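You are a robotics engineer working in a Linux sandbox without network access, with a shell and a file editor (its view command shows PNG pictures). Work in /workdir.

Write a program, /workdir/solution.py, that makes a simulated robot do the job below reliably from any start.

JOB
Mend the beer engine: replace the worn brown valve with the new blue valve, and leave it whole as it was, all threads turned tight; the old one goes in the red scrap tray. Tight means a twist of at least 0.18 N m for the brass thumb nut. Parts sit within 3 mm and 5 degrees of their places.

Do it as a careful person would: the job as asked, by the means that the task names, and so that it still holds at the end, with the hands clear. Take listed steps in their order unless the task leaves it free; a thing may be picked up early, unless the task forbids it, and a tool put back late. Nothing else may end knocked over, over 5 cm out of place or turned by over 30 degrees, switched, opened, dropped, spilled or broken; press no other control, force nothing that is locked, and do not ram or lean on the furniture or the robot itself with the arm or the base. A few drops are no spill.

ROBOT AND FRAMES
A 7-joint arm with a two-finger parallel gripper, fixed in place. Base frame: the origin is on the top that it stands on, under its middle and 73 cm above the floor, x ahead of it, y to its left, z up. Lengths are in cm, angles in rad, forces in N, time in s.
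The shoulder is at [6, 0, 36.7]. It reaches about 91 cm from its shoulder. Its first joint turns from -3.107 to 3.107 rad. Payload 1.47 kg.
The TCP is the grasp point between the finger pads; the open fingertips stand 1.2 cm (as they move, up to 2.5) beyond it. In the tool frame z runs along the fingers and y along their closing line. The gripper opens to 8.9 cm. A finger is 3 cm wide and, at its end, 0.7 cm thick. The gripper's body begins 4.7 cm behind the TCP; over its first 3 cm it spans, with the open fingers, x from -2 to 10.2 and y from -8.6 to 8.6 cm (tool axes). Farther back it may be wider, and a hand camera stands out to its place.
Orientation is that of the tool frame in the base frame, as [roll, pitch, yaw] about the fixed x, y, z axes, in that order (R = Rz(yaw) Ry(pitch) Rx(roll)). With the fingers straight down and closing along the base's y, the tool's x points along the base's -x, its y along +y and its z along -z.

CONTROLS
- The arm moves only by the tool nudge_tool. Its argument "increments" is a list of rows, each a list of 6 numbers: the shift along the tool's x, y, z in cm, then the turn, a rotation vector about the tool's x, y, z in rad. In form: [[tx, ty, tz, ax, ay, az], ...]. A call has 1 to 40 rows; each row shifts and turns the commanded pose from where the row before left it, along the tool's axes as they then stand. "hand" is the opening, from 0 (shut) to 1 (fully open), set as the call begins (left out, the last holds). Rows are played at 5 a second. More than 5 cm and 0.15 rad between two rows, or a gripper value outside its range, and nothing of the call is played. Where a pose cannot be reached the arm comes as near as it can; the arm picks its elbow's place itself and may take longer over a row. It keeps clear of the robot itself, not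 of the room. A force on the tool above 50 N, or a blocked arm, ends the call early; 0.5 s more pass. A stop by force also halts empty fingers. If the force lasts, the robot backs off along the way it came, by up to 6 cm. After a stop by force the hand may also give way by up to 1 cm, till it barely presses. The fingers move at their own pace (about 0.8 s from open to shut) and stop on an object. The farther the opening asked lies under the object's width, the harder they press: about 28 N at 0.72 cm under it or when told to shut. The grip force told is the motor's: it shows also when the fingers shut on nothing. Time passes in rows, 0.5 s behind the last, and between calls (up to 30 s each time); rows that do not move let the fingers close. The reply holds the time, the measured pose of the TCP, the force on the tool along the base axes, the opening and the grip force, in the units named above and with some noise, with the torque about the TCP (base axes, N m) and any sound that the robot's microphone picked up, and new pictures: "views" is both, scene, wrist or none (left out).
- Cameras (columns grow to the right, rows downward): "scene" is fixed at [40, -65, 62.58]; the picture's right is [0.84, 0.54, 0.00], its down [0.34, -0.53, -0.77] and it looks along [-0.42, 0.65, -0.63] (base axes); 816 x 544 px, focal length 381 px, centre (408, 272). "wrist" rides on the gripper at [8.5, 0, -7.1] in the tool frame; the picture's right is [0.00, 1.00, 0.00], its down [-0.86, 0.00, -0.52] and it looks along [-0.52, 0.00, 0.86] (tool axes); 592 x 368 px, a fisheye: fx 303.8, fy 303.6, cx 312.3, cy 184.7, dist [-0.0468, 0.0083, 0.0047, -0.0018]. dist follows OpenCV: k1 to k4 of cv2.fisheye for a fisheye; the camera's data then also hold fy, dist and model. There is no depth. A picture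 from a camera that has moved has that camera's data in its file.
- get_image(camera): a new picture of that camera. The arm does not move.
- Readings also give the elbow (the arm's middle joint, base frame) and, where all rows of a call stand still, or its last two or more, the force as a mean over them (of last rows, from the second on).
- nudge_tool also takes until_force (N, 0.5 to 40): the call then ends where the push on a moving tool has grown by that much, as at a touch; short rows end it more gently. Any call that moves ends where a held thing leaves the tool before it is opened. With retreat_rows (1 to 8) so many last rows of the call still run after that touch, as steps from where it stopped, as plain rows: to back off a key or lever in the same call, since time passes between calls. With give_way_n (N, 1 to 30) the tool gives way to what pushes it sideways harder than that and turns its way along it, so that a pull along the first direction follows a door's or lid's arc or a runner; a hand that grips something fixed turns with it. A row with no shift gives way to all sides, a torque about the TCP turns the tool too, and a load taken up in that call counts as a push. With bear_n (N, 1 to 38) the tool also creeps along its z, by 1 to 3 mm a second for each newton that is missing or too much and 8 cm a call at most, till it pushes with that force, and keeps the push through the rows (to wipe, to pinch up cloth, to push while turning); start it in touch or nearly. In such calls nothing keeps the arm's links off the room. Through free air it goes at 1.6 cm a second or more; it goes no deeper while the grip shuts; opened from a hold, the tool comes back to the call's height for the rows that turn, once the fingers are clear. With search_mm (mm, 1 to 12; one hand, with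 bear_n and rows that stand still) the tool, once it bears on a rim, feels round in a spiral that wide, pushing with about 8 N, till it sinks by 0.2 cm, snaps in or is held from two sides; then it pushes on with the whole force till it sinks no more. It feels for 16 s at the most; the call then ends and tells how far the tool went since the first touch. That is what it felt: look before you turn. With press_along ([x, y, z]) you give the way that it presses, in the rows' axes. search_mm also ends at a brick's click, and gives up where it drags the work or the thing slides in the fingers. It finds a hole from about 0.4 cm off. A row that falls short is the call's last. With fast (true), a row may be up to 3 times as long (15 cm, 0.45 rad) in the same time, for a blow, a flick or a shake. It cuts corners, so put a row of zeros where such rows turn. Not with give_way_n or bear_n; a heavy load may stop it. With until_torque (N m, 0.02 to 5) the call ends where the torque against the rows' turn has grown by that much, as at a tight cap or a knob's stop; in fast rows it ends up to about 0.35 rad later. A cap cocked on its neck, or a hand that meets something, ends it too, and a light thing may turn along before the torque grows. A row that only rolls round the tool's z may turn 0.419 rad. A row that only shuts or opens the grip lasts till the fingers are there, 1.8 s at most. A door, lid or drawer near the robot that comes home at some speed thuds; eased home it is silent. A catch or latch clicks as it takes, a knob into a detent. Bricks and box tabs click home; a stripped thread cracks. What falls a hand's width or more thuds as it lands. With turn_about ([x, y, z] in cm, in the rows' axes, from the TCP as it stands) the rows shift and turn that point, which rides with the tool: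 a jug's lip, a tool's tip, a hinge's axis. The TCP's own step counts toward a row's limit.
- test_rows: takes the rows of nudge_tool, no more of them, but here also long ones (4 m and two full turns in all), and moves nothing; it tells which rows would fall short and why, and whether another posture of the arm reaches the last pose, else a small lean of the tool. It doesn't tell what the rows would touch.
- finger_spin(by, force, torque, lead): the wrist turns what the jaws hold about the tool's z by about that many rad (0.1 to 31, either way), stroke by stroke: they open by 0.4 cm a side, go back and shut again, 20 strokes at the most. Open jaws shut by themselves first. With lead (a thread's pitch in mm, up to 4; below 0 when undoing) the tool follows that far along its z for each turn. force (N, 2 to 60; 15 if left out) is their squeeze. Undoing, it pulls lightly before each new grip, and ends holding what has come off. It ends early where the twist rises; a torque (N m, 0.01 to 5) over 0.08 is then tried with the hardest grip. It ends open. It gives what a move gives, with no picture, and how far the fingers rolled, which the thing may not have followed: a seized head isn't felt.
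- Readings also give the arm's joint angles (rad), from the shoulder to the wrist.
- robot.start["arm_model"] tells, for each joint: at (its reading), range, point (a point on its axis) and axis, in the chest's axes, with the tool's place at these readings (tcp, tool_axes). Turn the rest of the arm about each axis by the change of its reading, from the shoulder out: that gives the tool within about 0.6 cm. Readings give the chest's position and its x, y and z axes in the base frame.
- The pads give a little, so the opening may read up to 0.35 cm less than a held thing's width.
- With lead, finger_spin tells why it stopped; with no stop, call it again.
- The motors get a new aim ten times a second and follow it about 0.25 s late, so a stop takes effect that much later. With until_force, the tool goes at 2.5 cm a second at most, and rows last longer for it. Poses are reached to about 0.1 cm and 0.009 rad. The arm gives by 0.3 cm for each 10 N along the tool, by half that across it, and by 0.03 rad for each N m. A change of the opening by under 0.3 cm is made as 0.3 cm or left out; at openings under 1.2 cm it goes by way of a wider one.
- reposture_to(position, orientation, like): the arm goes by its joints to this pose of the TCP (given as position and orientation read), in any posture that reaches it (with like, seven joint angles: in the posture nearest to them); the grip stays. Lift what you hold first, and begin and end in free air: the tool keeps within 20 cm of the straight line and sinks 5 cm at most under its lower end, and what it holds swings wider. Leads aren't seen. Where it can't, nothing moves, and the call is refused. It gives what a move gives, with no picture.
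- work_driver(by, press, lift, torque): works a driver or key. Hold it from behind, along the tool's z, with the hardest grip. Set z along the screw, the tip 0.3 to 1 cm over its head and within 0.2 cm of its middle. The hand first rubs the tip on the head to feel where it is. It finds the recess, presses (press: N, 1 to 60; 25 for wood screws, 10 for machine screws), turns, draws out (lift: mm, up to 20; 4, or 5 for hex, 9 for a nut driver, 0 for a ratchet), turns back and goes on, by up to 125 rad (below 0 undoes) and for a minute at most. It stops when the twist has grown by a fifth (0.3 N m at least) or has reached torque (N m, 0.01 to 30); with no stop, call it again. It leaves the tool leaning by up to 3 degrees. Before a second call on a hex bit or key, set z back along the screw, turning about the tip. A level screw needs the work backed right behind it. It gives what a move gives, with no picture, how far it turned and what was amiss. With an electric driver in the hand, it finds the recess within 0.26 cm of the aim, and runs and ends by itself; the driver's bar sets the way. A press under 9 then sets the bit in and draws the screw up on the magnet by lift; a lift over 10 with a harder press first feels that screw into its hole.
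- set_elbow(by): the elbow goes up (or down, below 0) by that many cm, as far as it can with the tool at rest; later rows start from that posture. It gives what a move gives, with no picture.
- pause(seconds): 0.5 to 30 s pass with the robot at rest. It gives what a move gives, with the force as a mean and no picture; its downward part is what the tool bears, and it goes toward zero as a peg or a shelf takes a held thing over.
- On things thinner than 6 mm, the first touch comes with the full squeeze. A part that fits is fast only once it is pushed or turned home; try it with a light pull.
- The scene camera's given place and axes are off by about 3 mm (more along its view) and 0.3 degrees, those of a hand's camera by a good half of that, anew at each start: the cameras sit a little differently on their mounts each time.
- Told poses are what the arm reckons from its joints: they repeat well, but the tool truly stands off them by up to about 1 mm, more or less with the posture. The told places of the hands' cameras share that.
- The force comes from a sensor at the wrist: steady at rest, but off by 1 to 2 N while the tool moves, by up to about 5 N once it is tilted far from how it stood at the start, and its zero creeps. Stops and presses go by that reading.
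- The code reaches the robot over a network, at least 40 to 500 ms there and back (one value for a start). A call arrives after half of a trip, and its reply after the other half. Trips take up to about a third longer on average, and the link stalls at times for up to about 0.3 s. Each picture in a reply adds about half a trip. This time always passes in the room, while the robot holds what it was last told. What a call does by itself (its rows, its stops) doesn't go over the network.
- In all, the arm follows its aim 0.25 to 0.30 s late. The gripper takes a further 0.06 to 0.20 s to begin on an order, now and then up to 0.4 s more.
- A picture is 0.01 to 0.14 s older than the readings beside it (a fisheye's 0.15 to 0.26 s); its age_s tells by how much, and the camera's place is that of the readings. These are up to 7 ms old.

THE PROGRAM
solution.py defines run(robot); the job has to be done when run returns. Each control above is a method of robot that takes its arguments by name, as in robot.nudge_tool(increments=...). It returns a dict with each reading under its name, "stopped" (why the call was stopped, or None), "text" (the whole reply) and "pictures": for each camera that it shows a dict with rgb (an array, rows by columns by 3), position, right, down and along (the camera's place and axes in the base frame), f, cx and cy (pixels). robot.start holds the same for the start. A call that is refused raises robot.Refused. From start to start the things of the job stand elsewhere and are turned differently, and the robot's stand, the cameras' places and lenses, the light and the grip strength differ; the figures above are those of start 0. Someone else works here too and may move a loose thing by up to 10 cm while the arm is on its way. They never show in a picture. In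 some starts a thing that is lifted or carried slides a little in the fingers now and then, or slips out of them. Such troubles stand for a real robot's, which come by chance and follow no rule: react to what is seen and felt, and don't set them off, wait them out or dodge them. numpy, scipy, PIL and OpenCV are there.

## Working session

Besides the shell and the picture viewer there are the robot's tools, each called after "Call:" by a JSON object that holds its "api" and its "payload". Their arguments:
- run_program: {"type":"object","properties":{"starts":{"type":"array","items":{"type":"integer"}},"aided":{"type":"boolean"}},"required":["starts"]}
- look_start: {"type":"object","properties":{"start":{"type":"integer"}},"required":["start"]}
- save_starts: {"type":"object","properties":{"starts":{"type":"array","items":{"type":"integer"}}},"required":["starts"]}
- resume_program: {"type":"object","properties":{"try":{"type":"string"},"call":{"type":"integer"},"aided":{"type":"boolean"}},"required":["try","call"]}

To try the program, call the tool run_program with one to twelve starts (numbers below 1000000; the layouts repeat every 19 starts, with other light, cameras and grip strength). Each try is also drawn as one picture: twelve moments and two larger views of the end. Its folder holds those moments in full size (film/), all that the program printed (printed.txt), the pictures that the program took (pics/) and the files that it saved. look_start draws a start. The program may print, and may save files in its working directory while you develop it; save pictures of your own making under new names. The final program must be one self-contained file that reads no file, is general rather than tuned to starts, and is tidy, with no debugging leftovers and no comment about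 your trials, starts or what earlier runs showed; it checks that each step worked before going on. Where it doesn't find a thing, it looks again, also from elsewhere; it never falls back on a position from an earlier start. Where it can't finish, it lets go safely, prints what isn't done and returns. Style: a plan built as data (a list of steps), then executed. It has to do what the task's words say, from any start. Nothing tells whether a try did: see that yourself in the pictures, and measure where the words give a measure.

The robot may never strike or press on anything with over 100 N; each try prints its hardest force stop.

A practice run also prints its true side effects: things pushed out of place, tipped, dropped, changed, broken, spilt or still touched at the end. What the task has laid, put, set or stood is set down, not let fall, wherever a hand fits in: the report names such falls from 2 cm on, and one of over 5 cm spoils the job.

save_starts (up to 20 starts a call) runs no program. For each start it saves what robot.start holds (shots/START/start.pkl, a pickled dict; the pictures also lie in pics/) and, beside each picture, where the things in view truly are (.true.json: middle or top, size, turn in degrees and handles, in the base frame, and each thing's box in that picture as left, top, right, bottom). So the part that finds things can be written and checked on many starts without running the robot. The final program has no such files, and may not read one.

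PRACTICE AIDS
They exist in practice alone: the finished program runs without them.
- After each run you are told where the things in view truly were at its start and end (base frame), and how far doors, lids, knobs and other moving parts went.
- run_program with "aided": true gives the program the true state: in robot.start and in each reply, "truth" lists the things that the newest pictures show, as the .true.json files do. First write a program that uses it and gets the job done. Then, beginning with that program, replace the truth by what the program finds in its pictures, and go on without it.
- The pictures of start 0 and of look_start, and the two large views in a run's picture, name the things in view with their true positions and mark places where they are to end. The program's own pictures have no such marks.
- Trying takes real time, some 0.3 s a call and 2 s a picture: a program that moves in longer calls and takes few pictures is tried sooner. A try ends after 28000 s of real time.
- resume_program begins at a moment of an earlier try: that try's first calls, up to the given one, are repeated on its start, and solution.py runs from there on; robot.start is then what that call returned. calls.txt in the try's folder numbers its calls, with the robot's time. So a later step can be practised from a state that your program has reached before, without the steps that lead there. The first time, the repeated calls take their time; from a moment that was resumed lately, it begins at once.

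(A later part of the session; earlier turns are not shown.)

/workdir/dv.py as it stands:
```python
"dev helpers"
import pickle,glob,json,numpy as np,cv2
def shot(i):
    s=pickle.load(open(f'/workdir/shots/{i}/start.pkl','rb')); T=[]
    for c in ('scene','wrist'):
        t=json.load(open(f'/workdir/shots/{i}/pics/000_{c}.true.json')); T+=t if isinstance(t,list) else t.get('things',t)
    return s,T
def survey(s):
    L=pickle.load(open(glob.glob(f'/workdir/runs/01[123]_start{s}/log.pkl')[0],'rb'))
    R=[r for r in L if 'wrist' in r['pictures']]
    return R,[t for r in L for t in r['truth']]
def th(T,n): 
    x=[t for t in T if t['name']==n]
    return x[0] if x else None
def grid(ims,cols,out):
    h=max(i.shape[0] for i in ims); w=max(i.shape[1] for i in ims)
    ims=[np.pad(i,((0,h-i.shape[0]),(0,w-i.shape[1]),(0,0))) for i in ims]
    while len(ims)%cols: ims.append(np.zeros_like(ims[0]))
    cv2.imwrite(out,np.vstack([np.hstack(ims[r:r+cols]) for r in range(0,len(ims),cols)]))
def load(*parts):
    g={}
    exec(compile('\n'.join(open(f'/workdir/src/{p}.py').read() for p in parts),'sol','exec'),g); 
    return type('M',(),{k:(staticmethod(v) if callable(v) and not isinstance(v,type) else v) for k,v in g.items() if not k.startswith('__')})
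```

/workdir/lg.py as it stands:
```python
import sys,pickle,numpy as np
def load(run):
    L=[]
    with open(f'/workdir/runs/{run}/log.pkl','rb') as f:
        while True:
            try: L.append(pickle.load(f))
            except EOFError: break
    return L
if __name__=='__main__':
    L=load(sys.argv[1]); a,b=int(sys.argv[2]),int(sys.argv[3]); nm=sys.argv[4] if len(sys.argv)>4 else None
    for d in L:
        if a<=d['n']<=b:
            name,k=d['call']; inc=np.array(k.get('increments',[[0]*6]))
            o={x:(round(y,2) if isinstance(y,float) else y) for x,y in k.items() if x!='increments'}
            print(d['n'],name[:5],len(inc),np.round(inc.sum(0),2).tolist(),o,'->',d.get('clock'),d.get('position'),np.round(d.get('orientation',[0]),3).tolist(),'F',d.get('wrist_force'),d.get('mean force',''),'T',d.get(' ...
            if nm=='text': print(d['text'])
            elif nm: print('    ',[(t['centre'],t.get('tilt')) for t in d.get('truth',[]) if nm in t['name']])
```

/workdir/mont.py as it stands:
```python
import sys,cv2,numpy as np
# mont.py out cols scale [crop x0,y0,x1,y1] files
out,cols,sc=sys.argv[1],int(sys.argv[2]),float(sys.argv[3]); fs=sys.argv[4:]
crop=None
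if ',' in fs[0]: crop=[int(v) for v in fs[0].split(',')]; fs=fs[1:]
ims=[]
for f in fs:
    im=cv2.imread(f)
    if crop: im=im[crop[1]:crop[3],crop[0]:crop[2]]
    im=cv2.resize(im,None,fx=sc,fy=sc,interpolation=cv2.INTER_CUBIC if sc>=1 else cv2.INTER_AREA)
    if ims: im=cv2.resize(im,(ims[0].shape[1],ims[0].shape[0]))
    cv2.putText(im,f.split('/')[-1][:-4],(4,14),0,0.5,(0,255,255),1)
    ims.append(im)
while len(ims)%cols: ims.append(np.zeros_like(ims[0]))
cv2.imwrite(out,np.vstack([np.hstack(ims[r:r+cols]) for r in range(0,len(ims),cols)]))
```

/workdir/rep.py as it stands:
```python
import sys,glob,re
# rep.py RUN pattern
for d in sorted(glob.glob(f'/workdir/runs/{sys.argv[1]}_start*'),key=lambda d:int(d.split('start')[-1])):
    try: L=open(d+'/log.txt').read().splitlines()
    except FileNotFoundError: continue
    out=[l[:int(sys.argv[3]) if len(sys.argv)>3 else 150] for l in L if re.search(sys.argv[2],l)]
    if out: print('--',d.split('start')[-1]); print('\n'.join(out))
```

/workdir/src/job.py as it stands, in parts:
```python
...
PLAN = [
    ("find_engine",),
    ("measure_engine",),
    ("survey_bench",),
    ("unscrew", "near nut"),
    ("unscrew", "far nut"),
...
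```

View /workdir/tmp/a.png

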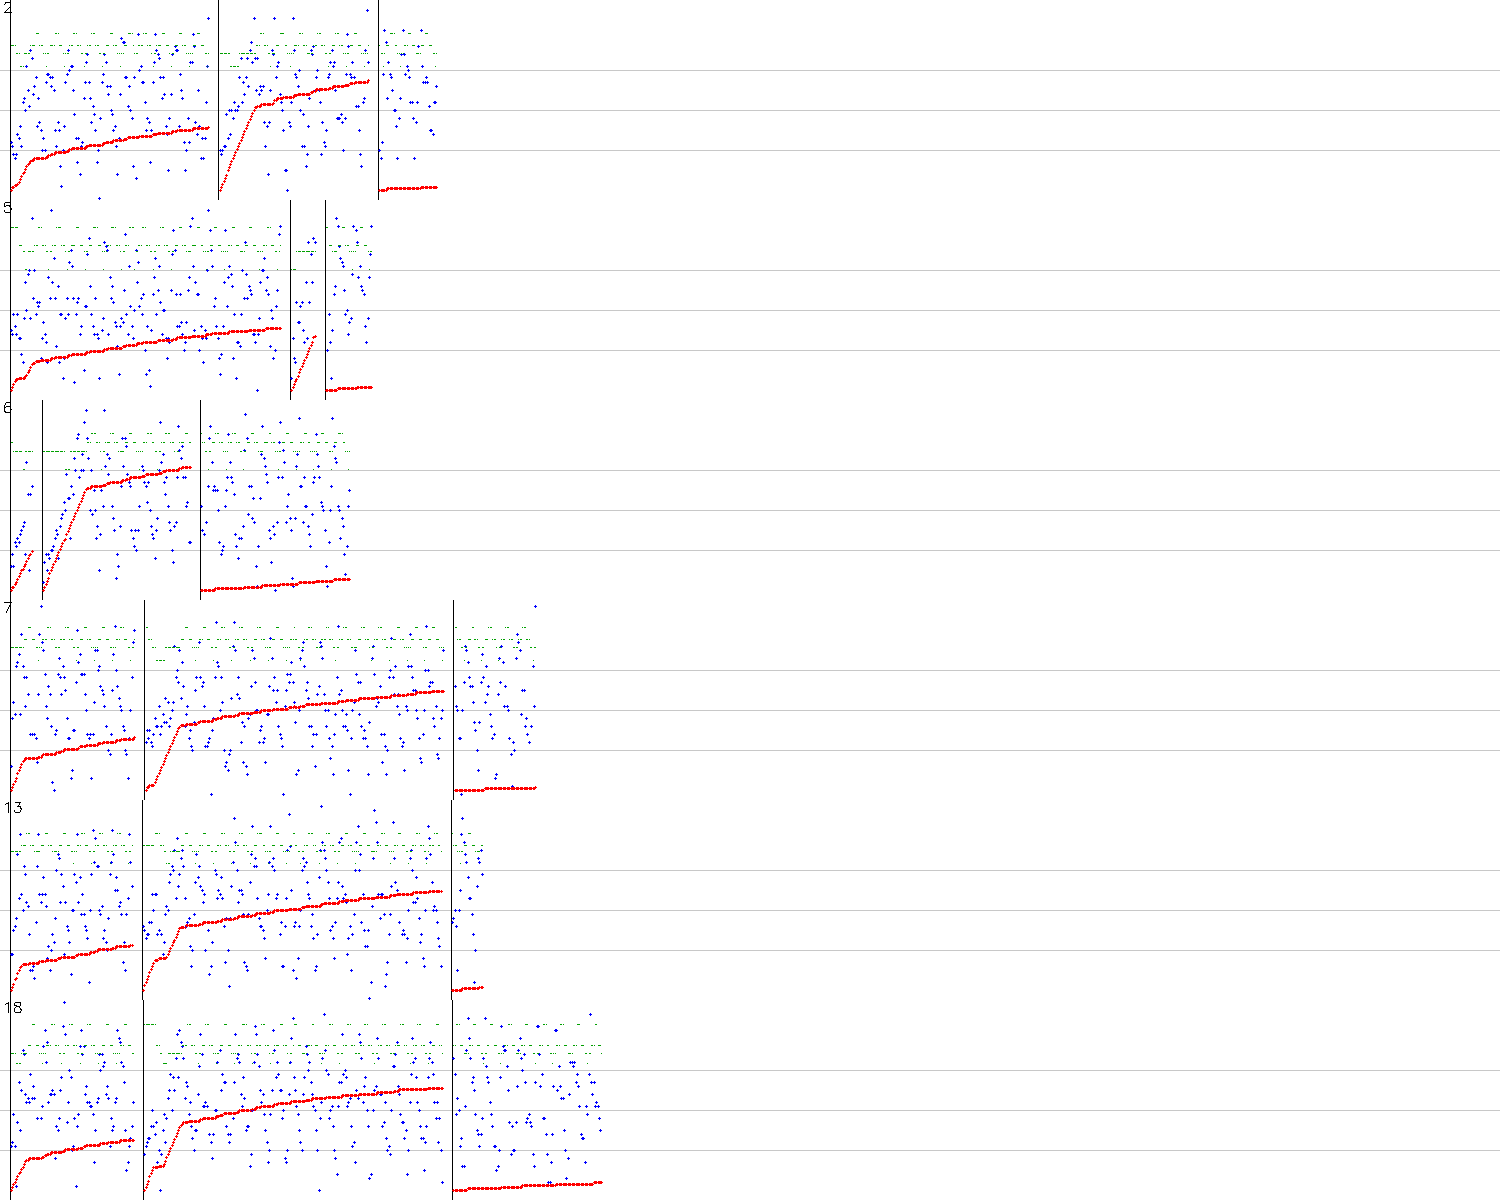

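```bash
cd /workdir && echo 0; tail -n 9 runs/024_start0/log.txt | cut -c1-160; echo 1; grep -E 'park|down' runs/024_start1/log.txt | cut -c1-120; tail -n 4 runs/024_start1/log.txt | cut -c1-160; echo 3;  python3 lg.py 024_start3 269 272 worn; echo 15; tail -n 8 runs/024_start15/log.txt | cut -c1-160; python3 lg.py 024_start15 365 370 barrel; echo 17; tail -n 6 runs/024_start17/log.txt | cut -c1-160; python3 lg.py 024_start17 77 81 nut
```

```text
0
263 482s see old valve [5.67 -34.97 2.00 -1.57 0.00 0.00] 0.90 moved [0.007 -0.03] T(0.03 -0.03 z2.0 t0 y-90.0)
270 490s hold old valve [0.07 0.00 3.50] seen [-0.004 0.015 3.62] w 2.35 H[0.13 -0.005 3.50]t0
276 500s seek tray [4.82 -52.21 0.00 -0.04 0.00 0.00] 0.86
280 506s track old valve slid [0.017 -0.004 -0.06] 0.81 H[0.10 -0.03 3.46]t0
282 511s down old valve [4.77 -52.16 0.39 -1.61 0.000 0.000] False [0.10 0.30 0.40] T(0.03 -0.04 z0.4 t0 y-106.0)
284 513s == 9 fit_valve new valve
294 531s see new valve [5.85 -19.37 0.00 0.00 0.00 0.00] 0.06 moved [1.50 1.14] T(0.05 7.17 z0.0 t0 y-27.0)
299 538s seek new valve [5.87 -12.19 0.00 0.00 0.00 0.00] 0.79
299 538s TROUBLE there is no room to grip the new valve
1
88 150s park near nut [21.70 9.80 0.00] -1.57 4
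95 170s down near nut [29.07 51.15 -0.001 -0.78 0.006 -0.000] False [-0.10 0.00 0.10] T(0.03 -0.05 z0.0 t0 y15.0)
154 272s park far nut [7.00 -11.90 0.00] 0.00 3
161 288s down far nut [34.01 25.38 0.05 0.79 0.004 0.001] False [0.20 0.20 0.00] T(-0.01 0.02 z0.0 t0 y110.0)
190 320s park top plate [-2.80 -11.20 0.00] 0.00 0
197 332s down top plate [26.79 18.93 0.03 0.79 -0.001 0.001] False [-0.20 0.10 -1.80] T(0.01 -0.03 z0.0 t0 y45.0)
220 358s park piston [15.40 8.40 0.00] 0.00 1
227 372s down piston [25.74 45.79 0.04 0.79 0.001 0.001] False [-0.10 0.30 0.20] T(0.06 0.11 z0.0 t0 y41.0)
248 394s park barrel [28.00 -11.20 0.00] 0.00 0
255 409s down barrel [48.42 40.67 0.000 0.79 -0.000 -0.000] False [-0.10 0.30 0.00] T(-0.12 -0.07 z0.0 t0 y45.0)
290 452s down old valve [37.43 43.71 0.55 1.13 0.003 0.001] False [0.10 0.00 0.30] T(0.07 -0.01 z0.4 t0 y54.0)
443 628s seat [20.78 28.73 2.89 0.79 -0.004 0.004] [-0.20 -0.40 0.30] T(0.12 0.07 z2.9 t0 y36.0)
448 632s seated piston [0.02 -0.06 2.90 0.00 0.00 0.00] 0.67 T(0.03 0.06 z2.9 t0 y35.0)
448 632s == 12 fit_plate top plate
448 632s TROUBLE there is no room to grip the top plate
3
269 nudge 2 [-0.02, 0.0, 0.01, -0.0, -0.01, -0.0] {} -> 472.9 [24.22, -34.93, 5.49] [-3.141, 0.003, -1.337] F [-0.3, 0.6, 0.2]  T [-0.08, -0.04, 0.0] w 3.64 0.0 
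     [([24.3, -35.0, 3.2], 0)]
270 nudge 1 [0.0, 0.0, 0.0, 0.0, 0.0, 0.0] {'hand': 0.0} -> 474.2 [24.23, -34.94, 5.5] [-3.141, 0.003, -1.335] F [-0.1, 0.4, 0.3] [-0.24, 0.52, 0.27] T [-0.05, -0.05, 0.08] w 2.36 28.2 
     [([24.3, -35.0, 3.2], 0)]
271 get_i 1 [0, 0, 0, 0, 0, 0] {'camera': 'wrist'} -> None None [0] F None  T None w None None 
     [([24.3, -35.0, 3.2], 0)]
272 nudge 4 [0.0, 0.0, -1.6, 0.0, 0.0, 0.0] {'until_force': 38} -> 476.0 [24.21, -34.91, 7.15] [-3.141, 0.003, -1.337] F [-0.2, 0.6, -0.4]  T [-0.08, -0.04, -0.01] w 2.36 0.1 
     [([24.3, -35.0, 4.9], 0)]
15
346 566s pushed [5.73 -35.00 2.02 -1.32 0.003 -0.001] [-0.50 0.40 1.40] True T(-0.03 0.00 z2.0 t0 y146.0)
351 570s seated new valve [-0.018 0.07 2.00 0.00 0.00 0.00] 0.91 T(-0.00 -0.08 z2.0 t0 y146.0)
351 570s == 10 fit_barrel barrel
358 581s see barrel [16.22 -26.56 0.00 -3.13 0.00 0.00] 0.72 moved [0.02 -0.005] T(-0.02 -0.04 z0.0 t0 y-180.0)
362 586s see barrel [16.23 -26.56 0.00 -3.13 0.00 0.00] 0.60 moved [0.017 0.001] T(-0.03 -0.04 z0.0 t0 y-180.0)
369 594s hold barrel [0.019 0.00 6.80] seen [0.05 -0.02 6.75] w 5.60 H[0.04 0.006 6.80]t0
370 597s !! stopped in row 7: the held thing left the tool; the commanded pose is now the measured one
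370 597s TROUBLE the arm cannot rise
365 nudge 2 [-0.01, -0.01, -0.01, -0.01, 0.0, 0.0] {} -> 590.1 [16.23, -26.59, 6.8] [3.138, -0.002, 3.136] F [-0.6, 0.1, 0.1]  T [-0.01, -0.08, 0.0] w 7.25 0.1 
     [([16.2, -26.6, 4.0], 0)]
366 nudge 2 [0.01, 0.03, 0.0, 0.0, -0.0, -0.01] {} -> 591.2 [16.2, -26.56, 6.78] [-3.138, 0.009, -3.138] F [-0.8, 0.0, 0.3]  T [0.01, -0.12, 0.0] w 7.25 0.0 
     [([16.2, -26.6, 4.0], 0)]
367 nudge 2 [-0.02, 0.0, -0.02, -0.0, 0.01, 0.0] {} -> 592.4 [16.25, -26.53, 6.79] [3.138, -0.002, -3.138] F [-0.7, -0.2, 0.2]  T [0.04, -0.1, 0.01] w 7.25 0.0 
     [([16.2, -26.6, 4.0], 0)]
368 nudge 1 [0.0, 0.0, 0.0, 0.0, 0.0, 0.0] {'hand': 0.56} -> 594.2 [16.25, -26.53, 6.8] [3.138, -0.002, -3.138] F [-0.8, 0.0, 0.4] [-0.7, -0.05, 0.4] T [0.01, -0.12, 0.01] w 5.6 16.2 
     [([16.2, -26.5, 4.0], 0)]
369 get_i 1 [0, 0, 0, 0, 0, 0] {'camera': 'wrist'} -> None None [0] F None  T None w None None 
     [([16.2, -26.5, 4.0], 0)]
370 nudge 10 [0.0, 0.0, -14.9, 0.0, 0.0, 0.0] {} -> 596.6 [16.31, -26.57, 16.39] [3.14, -0.002, -3.136] F [-0.6, 0.1, 0.3]  T [-0.01, -0.08, 0.0] w 4.96 0.0 stopped in row 7: the held thing left the tool; the commande
     [([16.4, -20.1, 2.8], 90)]
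17
75 147s tug False 0.48 [-0.17 0.19 -0.88]
76 147s hold near nut [-0.016 0.00 2.63] seen [-0.16 0.03 2.73] w 2.81 H[0.04 0.013 2.69]t0
77 148s park near nut [25.20 -11.90 0.00] 0.52 4
79 154s !! heard: thud
79 154s !! stopped in row 17: the held thing left the tool; the commanded pose is now the measured one
79 154s TROUBLE the near nut slipped out of the fingers
77 nudge 2 [0.0, 0.0, -0.72, 0.0, 0.0, 0.0] {'until_force': 10} -> 148.4 [17.46, 25.55, 15.95] [3.141, -0.003, -2.838] F [-0.1, 0.1, -0.9]  T [-0.03, 0.0, 0.0] w 2.81 18.2 
     [([17.5, 25.6, 14.0], 0), ([24.0, 32.0, 12.1], 0)]
78 nudge 3 [0.0, 0.0, -3.2, 0.0, 0.0, 0.0] {} -> 150.1 [17.41, 25.48, 19.15] [3.141, -0.003, -2.838] F [-0.2, 0.2, -0.8]  T [-0.05, -0.01, -0.01] w 2.81 17.2 
     [([17.4, 25.5, 17.2], 0), ([24.0, 32.0, 12.1], 0)]
79 nudge 17 [-12.63, 27.19, 0.0, 0.0, 0.0, 2.14] {} -> 154.3 [46.99, 38.11, 19.14] [-3.14, -0.002, 1.304] F [-0.5, 0.0, -0.3]  T [-0.01, -0.06, 0.02] w 2.41 0.0 stopped in row 17: the held thing left the tool; the command
     [([47.0, 36.0, 1.1], 36), ([24.0, 32.0, 12.1], 0)]
80 get_i 1 [0, 0, 0, 0, 0, 0] {'camera': 'wrist'} -> None None [0] F None  T None w None None 
     [([47.0, 36.2, 1.0], 22), ([24.0, 32.0, 12.1], 0)]
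81 get_i 1 [0, 0, 0, 0, 0, 0] {'camera': 'scene'} -> None None [0] F None  T None w None None 
     [([47.2, 36.5, 0.9], 7), ([24.0, 32.0, 12.1], 0)]
```

```bash
cd /workdir
cp solution.py tmp/sol024.py; cat > solution.py <<'E'
import numpy as np
def run(robot):
    for k in range(8):
        r=robot.nudge_tool(increments=[[0,0,0 if k<4 else -2,0,0,0]])
        t=[t for t in r['truth'] if 'worn' in t['name']][-1]
        print(r['clock'],r['position'],t['centre'],t.get('tilt'),r['width'],r['grasp_force'],r['stopped'])
E
```

```text
(no output)
```

Call:
{"api": "resume_program", "payload": {"try": "024_start3", "call": 272, "aided": true}}

```text
start 3: the program crashed; ended at 477 s after 1 calls; force stops 0; side effects: engine valve worn is still touched; picture: runs/025_start3/film.png
truly, at the start (base frame, cm): blue valve middle [28.9, -22.7, 1.2], turned 151.0 degrees; clear barrel middle [24.3, -35.0, 6.2], turned 90.0 degrees; piston middle [24.3, -35.0, 8.7], turned 90.0 degrees; top plate middle [24.3, -35.0, 11.4], turned 90.0 degrees; brass thumb nut middle [24.3, -39.6, 12.1], turned 90.0 degrees; brass thumb nut middle [24.3, -30.4, 12.1], turned 90.0 degrees; scrap tray top [22.9, -12.0, 0.4], turned 146.0 degrees
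truly, at the end (base frame, cm): blue valve middle [28.9, -22.7, 1.2], turned 151.0 degrees; clear barrel middle [33.4, -50.5, 4.0], turned 90.0 degrees; piston middle [35.5, -33.1, 5.8], turned 90.0 degrees; top plate middle [23.6, -53.2, 1.2], turned 90.0 degrees; brass thumb nut middle [36.2, -39.3, 0.8], turned 145.0 degrees; brass thumb nut middle [35.0, -17.6, 0.8], turned 138.0 degrees; worn brown valve middle [24.3, -35.0, 4.8], turned 90.0 degrees; scrap tray top [22.9, -12.0, 0.4], turned 146.0 degrees; leaflet middle [2.4, -39.9, 13.3], turned 94.0 degrees; red scrap tray middle [22.9, -12.0, 1.4], turned 146.0 degrees
truly, parts that move: orange gas valve turns from 0 (shut) to 90 (open) degrees: 0 at the start, 0 to 0 on the way, 0 at the end
Traceback (most recent call last):
  File "solution.py", line 5, in run
    t=[t for t in r['truth'] if 'worn' in t['name']][-1]
      ~~~~~~~~~~~~~~~~~~~~~~~~~~~~~~~~~~~~~~~~~~~~~~^^^^
IndexError: list index out of range
```

```bash
cd /workdir && python3 - <<'E'
import lg,glob,numpy as np,re
for d in sorted(glob.glob('runs/02[24]_start*')):
    L=lg.load(d.split('/')[1]); prev=None; out=[]
    for r in L:
        if 'grasp_force' not in r: continue
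        if prev and prev['grasp_force']>10 and r['grasp_force']<0.7*prev['grasp_force'] and 'hand' not in r['call'][1]: out.append((r['n'],prev['grasp_force'],r['grasp_force'],r['width']))
        prev=r
    T=open(d+'/log.txt').read().splitlines(); h=None; sl=[]
    for l in T:
        m=re.search(r'(hold|track) (.*?) (\[|slid).*H\[(.*?)\]t(\d+)',l)
        if m:
            v=np.array(m.group(4).split(),float)
            if m.group(1)=='hold': h=v
            elif np.abs(v-h).max()>0.2 or int(m.group(5))>1: sl.append((l.split()[0],m.group(2),np.round(v-h,2).tolist(),m.group(5),re.search(r'slid (\[.*?\])',l).group(1))); h=v
    print(d[5:],out,sl)
E
```

```text
022_start0 [] [('187', 'top plate', [-0.02, -0.03, 0.28], '3', '[-0.19 -0.008 0.03]'), ('188', 'top plate', [0.0, 0.0, 0.0], '3', '[-0.005 0.000 0.007]')]
022_start12 [] []
022_start4 [] []
022_start7 [] []
024_start0 [] []
024_start1 [] []
024_start10 [] []
024_start13 [] []
024_start15 [(370, 16.2, 0.0, 4.96)] []
024_start17 [(79, 17.2, 0.0, 2.41)] []
024_start18 [] []
024_start2 [] []
024_start3 [(272, 28.2, 0.1, 2.36)] []
024_start5 [] [('473', 'top plate', [-0.01, -0.04, 0.23], '0', '[0.03 -0.009 0.21]')]
024_start6 [] [('470', 'top plate', [0.07, -0.1, 0.45], '5', '[0.14 0.002 -0.08]'), ('473', 'top plate', [-0.15, 0.06, -0.69], '0', '[-0.22 0.009 -0.22]')]
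024_start7 [] []
```

```bash
cd /workdir && cat > solution.py <<'E'
import numpy as np
def run(robot):
    robot.get_image(camera='wrist')
    for k in range(8):
        r=robot.nudge_tool(increments=[[0,0,0 if k<4 else -2,0,0,0]])
        t=[(t['centre'],t.get('tilt')) for t in r['truth'] if 'worn' in t['name']]
        print(r['clock'],r['position'],t,r['width'],r['grasp_force'],r['stopped'])
E
sed -n '/ 12 fit_plate/,/ 13 run_on/p' runs/024_start6/log.txt | cut -c1-200;  sed -n '/ 12 fit_plate/,/ 13 run_on/p' runs/024_start5/log.txt | cut -c1-200 | tail -n 7
```

```text
418 593s == 12 fit_plate top plate
427 606s see top plate [33.65 -38.55 0.00 -0.26 0.00 0.00] 0.97 moved [0.03 -0.06] T(0.05 -0.05 z0.0 t0 y-15.0)
435 615s see top plate [33.67 -38.58 0.00 -0.26 0.00 0.00] 0.92 moved [0.016 -0.03] T(0.03 -0.02 z0.0 t0 y-15.0)
442 621s hold top plate [-0.010 0.00 2.39] seen [-0.015 -0.008 2.38] w 5.61 H[0.07 0.05 2.39]t0
450 632s track top plate slid [0.02 0.007 -0.007] 0.91 H[0.11 -0.04 2.46]t0
459 643s enter top plate [0.00 0.00] [-0.03 -0.06] [28.65 -20.66 13.34 -0.78 -0.001 -0.004] [0.50 -0.40 -1.90] False T(0.05 -0.04 z13.3 t0 y-45.0)
466 652s enter top plate [0.00 0.00] [-0.07 -0.06] [28.66 -20.73 11.90 -0.78 0.000 -0.002] [0.40 0.00 -1.90] False T(0.04 -0.07 z11.9 t0 y-45.0)
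467 653s seat [28.68 -20.74 11.40 -0.78 -0.001 -0.003] [0.30 0.00 -2.00] T(0.12 -0.06 z11.3 t1 y-45.0)
468 653s track top plate slid [0.09 0.04 -0.005] 0.70 H[0.11 -0.04 2.49]t1
469 654s seat [28.66 -20.73 11.05 -0.79 0.007 0.003] [0.20 0.40 -1.90] T(0.14 -0.07 z10.6 t5 y-45.0)
470 654s track top plate slid [0.14 0.002 -0.08] 0.52 H[0.14 -0.05 2.84]t5
472 659s seat [28.81 -20.89 10.04 -0.79 -0.001 -0.004] [0.20 0.30 -2.20] T(-0.11 0.09 z10.2 t0 y-45.0)
473 659s track top plate slid [-0.22 0.009 -0.22] 0.70 H[-0.014 0.015 2.15]t0
478 663s seated top plate [-0.09 0.003 10.20 0.001 0.00 0.00] 0.70 T(0.06 -0.02 z10.2 t0 y-45.0)
478 663s == 13 run_on far nut
465 764s hold top plate [-0.04 0.00 2.38] seen [-0.06 -0.02 2.41] w 5.59 H[0.020 0.04 2.38]t0
473 776s track top plate slid [0.03 -0.009 0.21] 0.85 H[0.015 0.001 2.61]t0
482 790s enter top plate [0.00 0.00] [-0.015 -0.04] [30.01 5.61 13.39 0.000 -0.001 -0.011] [-0.40 -0.40 -1.90] False T(-0.01 -0.01 z13.3 t1 y0.0)
489 800s enter top plate [0.00 0.00] [0.000 0.005] [30.01 5.70 11.81 0.000 -0.001 -0.002] [-0.50 -0.20 -1.80] False T(0.09 -0.00 z11.8 t0 y0.0)
491 804s seat [30.01 5.71 10.26 -0.002 -0.001 -0.002] [-0.50 -0.50 -1.80] T(-0.01 -0.01 z10.2 t0 y0.0)
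496 809s seated top plate [0.08 0.03 10.20 0.002 0.00 0.00] 0.66 T(0.03 -0.03 z10.2 t0 y0.0)
496 809s == 13 run_on far nut
```

Call:
{"api": "resume_program", "payload": {"try": "024_start3", "call": 272, "aided": true}}

```text
start 3: the program ran to its end; ended at 484 s after 9 calls; force stops 0; side effects: engine valve worn is still touched; picture: runs/026_start3/film.png
truly, at the start (base frame, cm): blue valve middle [28.9, -22.7, 1.2], turned 151.0 degrees; clear barrel middle [24.3, -35.0, 6.2], turned 90.0 degrees; piston middle [24.3, -35.0, 8.7], turned 90.0 degrees; top plate middle [24.3, -35.0, 11.4], turned 90.0 degrees; brass thumb nut middle [24.3, -39.6, 12.1], turned 90.0 degrees; brass thumb nut middle [24.3, -30.4, 12.1], turned 90.0 degrees; scrap tray top [22.9, -12.0, 0.4], turned 146.0 degrees
truly, at the end (base frame, cm): blue valve middle [28.9, -22.7, 1.2], turned 151.0 degrees; clear barrel middle [33.4, -50.5, 4.0], turned 90.0 degrees; piston middle [35.5, -33.1, 5.8], turned 90.0 degrees; top plate middle [23.6, -53.2, 1.2], turned 90.0 degrees; brass thumb nut middle [36.2, -39.3, 0.8], turned 145.0 degrees; brass thumb nut middle [35.0, -17.6, 0.8], turned 138.0 degrees; worn brown valve middle [24.3, -35.0, 12.8], turned 90.0 degrees; scrap tray top [22.9, -12.0, 0.4], turned 146.0 degrees; leaflet middle [2.4, -39.9, 13.3], turned 94.0 degrees; red scrap tray middle [22.9, -12.0, 1.4], turned 146.0 degrees
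477.2 [24.18, -34.91, 7.15] [([24.3, -35.0, 4.8], 0)] 2.36 27.8 None
478.2 [24.18, -34.91, 7.15] [([24.3, -35.0, 4.9], 0)] 2.36 28.1 None
479.1 [24.18, -34.91, 7.15] [([24.3, -35.0, 4.9], 0)] 2.36 27.9 None
480.1 [24.18, -34.91, 7.15] [([24.3, -35.0, 4.9], 0)] 2.36 27.8 None
481.0 [24.19, -34.82, 9.11] [([24.2, -34.9, 6.8], 0)] 2.36 27.7 None
482.0 [24.24, -34.94, 11.11] [([24.3, -35.0, 8.8], 0)] 2.36 28.1 None
482.9 [24.19, -34.84, 13.07] [([24.3, -34.9, 10.8], 0)] 2.36 27.9 None
483.9 [24.25, -34.94, 15.07] [([24.3, -35.0, 12.8], 0)] 2.36 27.8 None
```

```bash
cd /workdir
ls runs/024_start0/pics | tail -n 6; ls runs/024_start15/pics | tail -n 4; python3 mont.py tmp/a.png 2 1.0 $(ls runs/024_start0/pics/*.png | tail -n 3) $(ls runs/024_start15/pics/*wrist.png | tail -n 1); python3 -c "
from dv import *
m=shot(0)[0]['arm_model']; print(m)"
```

```text
342_wrist.json
342_wrist.png
343_wrist.json
343_wrist.png
344_scene.json
344_scene.png
416_wrist.json
416_wrist.png
417_scene.json
417_scene.png
{'at': [-2.00643, 0.01344, -0.01518, 1.96856, 0.0, 1.15872, 1.11858], 'range': [[-3.05433, 3.05433], [-2.02458, 2.05949], [-3.05433, 3.05433], [-0.05236, 3.15905], [-3.05433, 3.05433], [-1.65806, 3.10669], [-3.05433, 3.05433]], 'point': [[6.0, 0.0, 0.0], [6.0, 0.0, 0.0], [5.83, -0.36, 29.3], [3.55, -5.08, 29.23], [-11.49, -36.13, 22.65], [-11.49, -36.13, 22.65], [-14.8, -42.97, 12.96]], 'axis': [[0.0, 0.0, 1.0], [0.9066, -0.422, 0.0], [-0.0056, -0.0121, 0.9999], [0.9001, -0.4358, -0.0002], [-0.3995, -0.825, -0.3996], [0.9001, -0.4358, -0.0002], [-0.0007, -0.0009, -1.0]], 'slides': [False, False, False, False, False, False, False], 'tcp': [-14.81, -42.99, -2.02], 'tool_axes': [[-1.0, -0.0014, 0.0007], [-0.0014, 1.0, -0.0009], [-0.0007, -0.0009, -1.0]]}
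```

View /workdir/tmp/a.png

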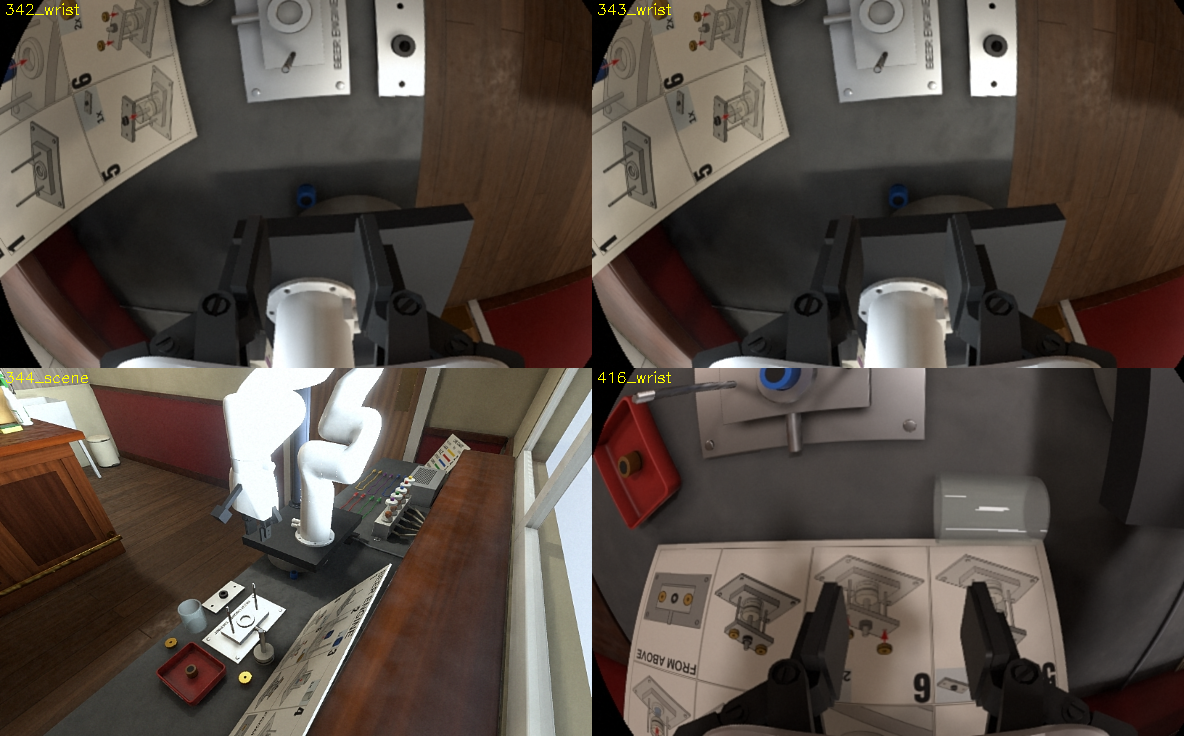

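```bash
cd /workdir && cat src/ORDER && wc -l src/*.py && cat src/head.py src/dev.py src/parts.py src/view.py
```

```text
parts view fit bench arm job
  161 src/arm.py
  116 src/bench.py
   55 src/dev.py
  161 src/fit.py
   66 src/head.py
  662 src/job.py
   44 src/parts.py
  109 src/view.py
 1374 total
"""Mend the beer engine: take it apart, change the valve, and build it up again.

Lengths are in cm, angles in rad, forces in N. Places are in the robot's base frame, whose z = 0 is
the bench top. The engine's own frame has its origin under the barrel and x along the tie rods.
"""
from dataclasses import dataclass, replace

import cv2
import numpy as np
from scipy import ndimage
from scipy.optimize import least_squares
from scipy.spatial import KDTree
from scipy.spatial.transform import Rotation

UP = np.array([0.0, 0.0, 1.0])

ROD_X = 4.6                     # the tie rods stand this far from the engine's middle
ROD_TOP = 12.8
NUT_TOP = 12.9
PITCH = 0.1                     # of the tie rods' thread
LEAFLET_WIDTH = 42.0
LEAFLET_LEAN = 0.44             # it leans back by at least this much
SHOULDER = np.array([6.0, 0.0, 0.0])
STAND = (-20.0, 14.0, 13.5, 10.0)   # the robot's own stand: least x, greatest x, half width, top


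class Trouble(Exception):
    """A step that cannot be finished."""


def wrap(angle):
    return (angle + np.pi) % (2 * np.pi) - np.pi


def heading(angle):
    """Level unit vector(s) at this angle from the x axis."""
    return np.stack([np.cos(angle), np.sin(angle), np.zeros_like(angle, dtype=float)], -1)


def bearing(vector):
    return float(np.arctan2(vector[1], vector[0]))


def turn(vector):
    return Rotation.from_rotvec(vector).as_matrix()


def unit(vectors):
    return vectors / np.maximum(np.linalg.norm(vectors, axis=-1, keepdims=True), 1e-9)


def at_height(place, z):
    return np.array([place[0], place[1], z], float)


def apart(a, b):
    """Level distance between two places."""
    return float(np.hypot(a[0] - b[0], a[1] - b[1]))


def lattice(centre, half, step, z=0.0):
    """A level square grid of points, indexed [x, y]."""
    ticks = np.arange(-round(half / step), round(half / step) + 1) * step
    x, y = np.meshgrid(centre[0] + ticks, centre[1] + ticks, indexing="ij")
    return np.stack([x, y, np.full_like(x, z)], -1)


import pickle, time
STATE = {'n': 0, 'clock': 0, 'truth': [], 'last': None}
def fmt(a):
    if isinstance(a, (list, tuple)): return '(' + ' '.join(fmt(x) for x in a) + ')'
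    if isinstance(a, np.ndarray): return '[' + ' '.join('%.2f' % x if abs(x) > 0.02 or x == 0 else '%.3f' % x for x in a.ravel()) + ']'
    if isinstance(a, float): return '%.2f' % a
    return str(a)
def note(*a):
    with open('log.txt', 'a') as f: f.write('%d %.0fs ' % (STATE['n'], STATE['clock']) + ' '.join(fmt(x) for x in a) + '\n')
NAMES = {'near nut': 'brass thumb nut', 'far nut': 'brass thumb nut', 'barrel': 'clear barrel', 'old valve': 'worn brown valve', 'new valve': 'blue valve', 'tray': 'red scrap tray'}
def true_thing(name, near):
    ts = [t for t in STATE['truth'] if t['name'] == NAMES.get(name, name)]
    return min(ts, key=lambda t: np.linalg.norm(np.array(t['centre']) - near[:3])) if ts else None
def truth(name, pose):
    t = true_thing(name, pose)
    return 'T(%.2f %.2f z%.1f t%s y%s)' % (t['centre'][0] - pose[0], t['centre'][1] - pose[1], t['foot_top_z'][0], t.get('tilt'), t['yaw']) if t else ''
def truth_in_hand(name):
    r = STATE['last']; p = np.array(r['position']); t = true_thing(name, p)
    if not t: return ''
    R = Rotation.from_euler('xyz', r['orientation']).as_matrix()
    return 'H' + fmt((np.array([*t['centre'][:2], t['foot_top_z'][0]]) - p) @ R) + 't%s' % t.get('tilt')
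class Logged:
    def __init__(s, robot):
        s.r = robot; s.start = robot.start; s.Refused = robot.Refused; STATE['truth'] = robot.start.get('truth', []); STATE['last'] = robot.start; s.prev = {}
    def __getattr__(s, name):
        def call(**k):
            r = getattr(s.r, name)(**k); STATE['n'] += 1
            if 'position' in r: STATE['last'] = r; STATE['clock'] = r['clock']
            if r.get('truth'):
                STATE['truth'] = r['truth']
            d = {x: y for x, y in r.items() if x != 'pictures'}; d['call'] = (name, k); d['n'] = STATE['n']
            with open('log.pkl', 'ab') as f: pickle.dump(d, f)
            for l in r['text'].split('\n'):
                if 'heard' in l or 'reach' in l or (r.get('stopped') and l.startswith('stopped') and not any(u in k for u in ('until_force', 'until_torque'))): note('!!', l[:150])
            return r
        return call

RESUME = None
def save_state(job, index):
    import zlib
    b = job.bench and {k: v for k, v in vars(job.bench).items() if k not in ('cells', 'room')}
    plain = {k: v for k, v in vars(job).items() if k not in ('robot', 'arm', 'bench', 'things', 'views', 'hold')}
    d = dict(n=STATE['n'], index=index, plain=plain, bench=b, mount=job.arm.mount, aim=(job.arm.aim, job.arm.aim_axes),
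             things={n: ([k for k, v in globals().items() if v is t.kind][0], {a: b for a, b in vars(t).items() if a not in ('name', 'kind')}) for n, t in job.things.items()})
    open('state_%d.bin' % index, 'wb').write(zlib.compress(pickle.dumps(d)))
def load_state(job):
    import zlib, base64
    if RESUME is None: return 0
    d = pickle.loads(zlib.decompress(base64.b64decode(RESUME)))
    vars(job).update(d['plain']); job.arm.mount = d['mount']; job.arm.aim, job.arm.aim_axes = d['aim']; STATE['n'] = d['n']
    job.things = {n: Thing(n, globals()[k], **rest) for n, (k, rest) in d['things'].items()}
    b = job.bench = Bench.__new__(Bench); vars(b).update(d['bench']); b.cells = lattice([0, 0], b.HALF, b.CELL)
    b.room = ndimage.distance_transform_edt(np.pad(b.bare, 1))[1:-1, 1:-1] * b.CELL
    return d['index']

# ---------------------------------------------------------------- the parts

@dataclass(frozen=True)
class Kind:
    """What a part is like. Heights count from its foot."""
    height: float
    radius: float               # of its footprint
    width: float = 0.0          # between the jaws
    grip: float = 0.0           # height of the TCP when it is held
    opening: float = 0.0        # of the jaws on the way to it
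    squeeze: float = 0.0        # opening asked for in holding it
    home: float = 0.0           # height of its foot in the engine
    rings: tuple = ()           # round edges seen from above: (x, radius, z)
    skirts: tuple = ()          # round edges seen on the near side only: (radius, z)
    flanks: tuple = ()          # upright cylinders: (radius, from z, to z)
    slab: tuple = ()            # a rectangular face: (half length, half width, z)
    paint: tuple = ()           # a coloured band on top: (colour, radius, z)

    @property
    def bulk(self):
        return self.slab[0] if self.slab else self.radius


NUT = Kind(1.5, 1.4, 2.77, 2.68, 3.8, 2.45, 11.4, rings=((0, 1.36, 1.5), (0, 0.33, 1.5)), paint=("brass", 0.85, 1.5))
PLATE = Kind(2.4, 2.8, 5.6, 2.4, 7.0, 5.0, 10.2, slab=(6.0, 2.8, 1.2), skirts=((1.27, 1.2),),
             rings=((0, 1.27, 2.4), (0, 0.67, 2.4), (ROD_X, 0.38, 1.2), (-ROD_X, 0.38, 1.2)))
PISTON = Kind(11.5, 2.35, 1.2, 10.0, 3.2, 0.0, 2.9, rings=((0, 0.55, 11.5), (0, 2.35, 2.6)), flanks=((0.6, 4.0, 11.2),))
BARREL = Kind(8.0, 2.8, 5.6, 6.8, 7.2, 5.0, 2.2, rings=((0, 2.8, 8.0), (0, 2.4, 8.0)), flanks=((2.8, 1.0, 7.5),))
VALVE = dict(height=2.4, radius=1.2, width=2.36, grip=3.5, opening=3.6, squeeze=0.0, home=2.0,
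             rings=((0, 1.19, 2.4), (0, 0.74, 2.4)), flanks=((1.19, 0.9, 2.3),))
OLD_VALVE = Kind(**VALVE, paint=("brown", 0.96, 2.4))
NEW_VALVE = Kind(**VALVE, paint=("blue", 0.96, 2.4))
TRAY = Kind(2.8, 5.0, slab=(6.0, 5.0, 2.8), paint=("red", 3.0, 1.5))
TRAY_FLOOR = 0.4


@dataclass(eq=False)
class Thing:
    """A loose thing and where it was last known to stand; `pose` is None while it is in the hand."""
    name: str
    kind: Kind
    pose: np.ndarray = None


# ---------------------------------------------------------------- pictures

def sample(image, pixels):
    """Bilinear values of an image at pixel places; zero outside it."""
    flat = pixels.reshape(-1, 2).astype(np.float32)
    count = len(flat)
    flat = np.pad(flat, ((0, -count % 1024), (0, 0))).reshape(-1, 1024, 2)
    values = cv2.remap(image, flat, None, cv2.INTER_LINEAR)
    return values.reshape(-1, *image.shape[2:])[:count].reshape(pixels.shape[:-1] + image.shape[2:])


def blur(image, sigma):
    return cv2.GaussianBlur(image, (0, 0), sigma)


def tint(rgb, colour):
    """How strongly pixels show a colour, from 0 to 1, whatever their brightness."""
    r, g, b = np.moveaxis(rgb, -1, 0)
    top = np.maximum(np.maximum(r, g), b) + 0.04
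    if colour == "brass":
        value = (np.minimum(r, g) - b - 0.7 * np.maximum(0.72 * r - g, 0) - 2 * np.maximum(g - 1.05 * r, 0)) / top * 2.2
    elif colour == "brown":
        value = (r - b) / top * 2.0
    elif colour == "blue":
        value = ((b - r) / top - 0.2) * 3.0 * (b > g)
    else:
        value = ((r - g) / top - 0.3) * 4.0 * (g - b < 0.35 * (r - b))
    return np.clip(value, 0, 1).astype(np.float32)


class View:
    """A picture and its camera. `mount` is the camera's shift and turn off its told place, in its own axes."""

    def __init__(self, picture, mount=None):
        self.picture = picture
        self.rgb = picture["rgb"].astype(np.float32) / 255
        self.remount(np.zeros(6) if mount is None else mount)
        self._edges = None

    def remount(self, mount):
        told = np.array([self.picture[name] for name in ("right", "down", "along")], float)
        self.eye = np.array(self.picture["position"], float) + mount[:3] @ told
        self.axes = turn(mount[3:]).T @ told

    def project(self, points):
        lens = self.picture
        x, y, z = np.moveaxis((points - self.eye) @ self.axes.T, -1, 0)
        if "dist" in lens:
            off = np.maximum(np.hypot(x, y), 1e-9)
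            angle = np.minimum(np.arctan2(off, z), 1.4)
            scale = angle * np.polyval([*lens["dist"][::-1], 1.0], angle * angle) / off
        else:
            scale = 1 / np.maximum(z, 1e-3)
        return np.stack([lens["cx"] + lens["f"] * x * scale,
                         lens["cy"] + lens.get("fy", lens["f"]) * y * scale], -1)

    def inside(self, pixels, border=3):
        rows, columns = self.rgb.shape[:2]
        u, v = pixels[..., 0], pixels[..., 1]
        within = (u > border) & (u < columns - 1 - border) & (v > border) & (v < rows - 1 - border)
        if "dist" in self.picture:
            within &= np.hypot(u - self.picture["cx"], v - self.picture["cy"]) < 0.95 * self.picture["f"]
        return within

    def colours(self, points):
        return sample(self.rgb, self.project(points))

    def scale(self, point):
        """Pixels per cm at a point."""
        return self.picture["f"] / np.linalg.norm(point - self.eye)

    @property
    def edges(self):
        """For each pixel the edge's direction, as a doubled angle, with a length that levels off at 1."""
        if self._edges is None:
            soft = blur(np.sqrt(self.rgb + 0.01), 1.0)
            gx, gy = (cv2.Sobel(soft, cv2.CV_32F, dx, 1 - dx) / 8 for dx in (1, 0))
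            xx, yy, xy = (gx * gx).mean(-1), (gy * gy).mean(-1), (gx * gy).mean(-1)
            floor = max(0.006 ** 2, 4 * float(np.median(xx + yy)))
            self._edges = np.stack([xx - yy, 2 * xy], -1) / (xx + yy + floor)[..., None]
        return self._edges


def engine_guesses(views, centre, half, count=3):
    """Likely places of the engine, best first, as (place, yaw): two brass spots with the dark gland between."""
    step = 0.33
    points = lattice(centre, half, step, NUT_TOP - 0.5)
    best, turns = np.zeros(points.shape[:2]), np.zeros(points.shape[:2])
    for view in views:
        pixels = view.project(points)
        rgb = sample(blur(view.rgb, 0.7), pixels)
        brass = tint(rgb, "brass")
        spots = np.sqrt(np.clip(blur(brass, 0.6 / step) - blur(brass, 2.0 / step), 0, 1)) * view.inside(pixels)
        light = np.log(rgb.mean(-1) + 0.03)
        dark = np.clip(blur(light, 2.0 / step) - blur(light, 0.7 / step), 0, 0.3)
        for yaw in np.arange(0, np.pi, np.pi / 36):
            arm = heading(yaw)[:2] * ROD_X / step
            ends = [ndimage.shift(spots, side * arm, order=1) for side in (1, -1)]
            score = np.minimum(*ends) * (0.15 + dark) * np.clip(1 - 1.5 * spots, 0, 1)
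            turns[score > best] = yaw
            best = np.maximum(best, score)
    guesses = []
    for _ in range(count):
        cell = np.unravel_index(np.argmax(best), best.shape)
        guesses.append((at_height(points[cell], 0), turns[cell]))
        best[np.linalg.norm(points - points[cell], axis=-1) < 6] = 0
    return guesses
```

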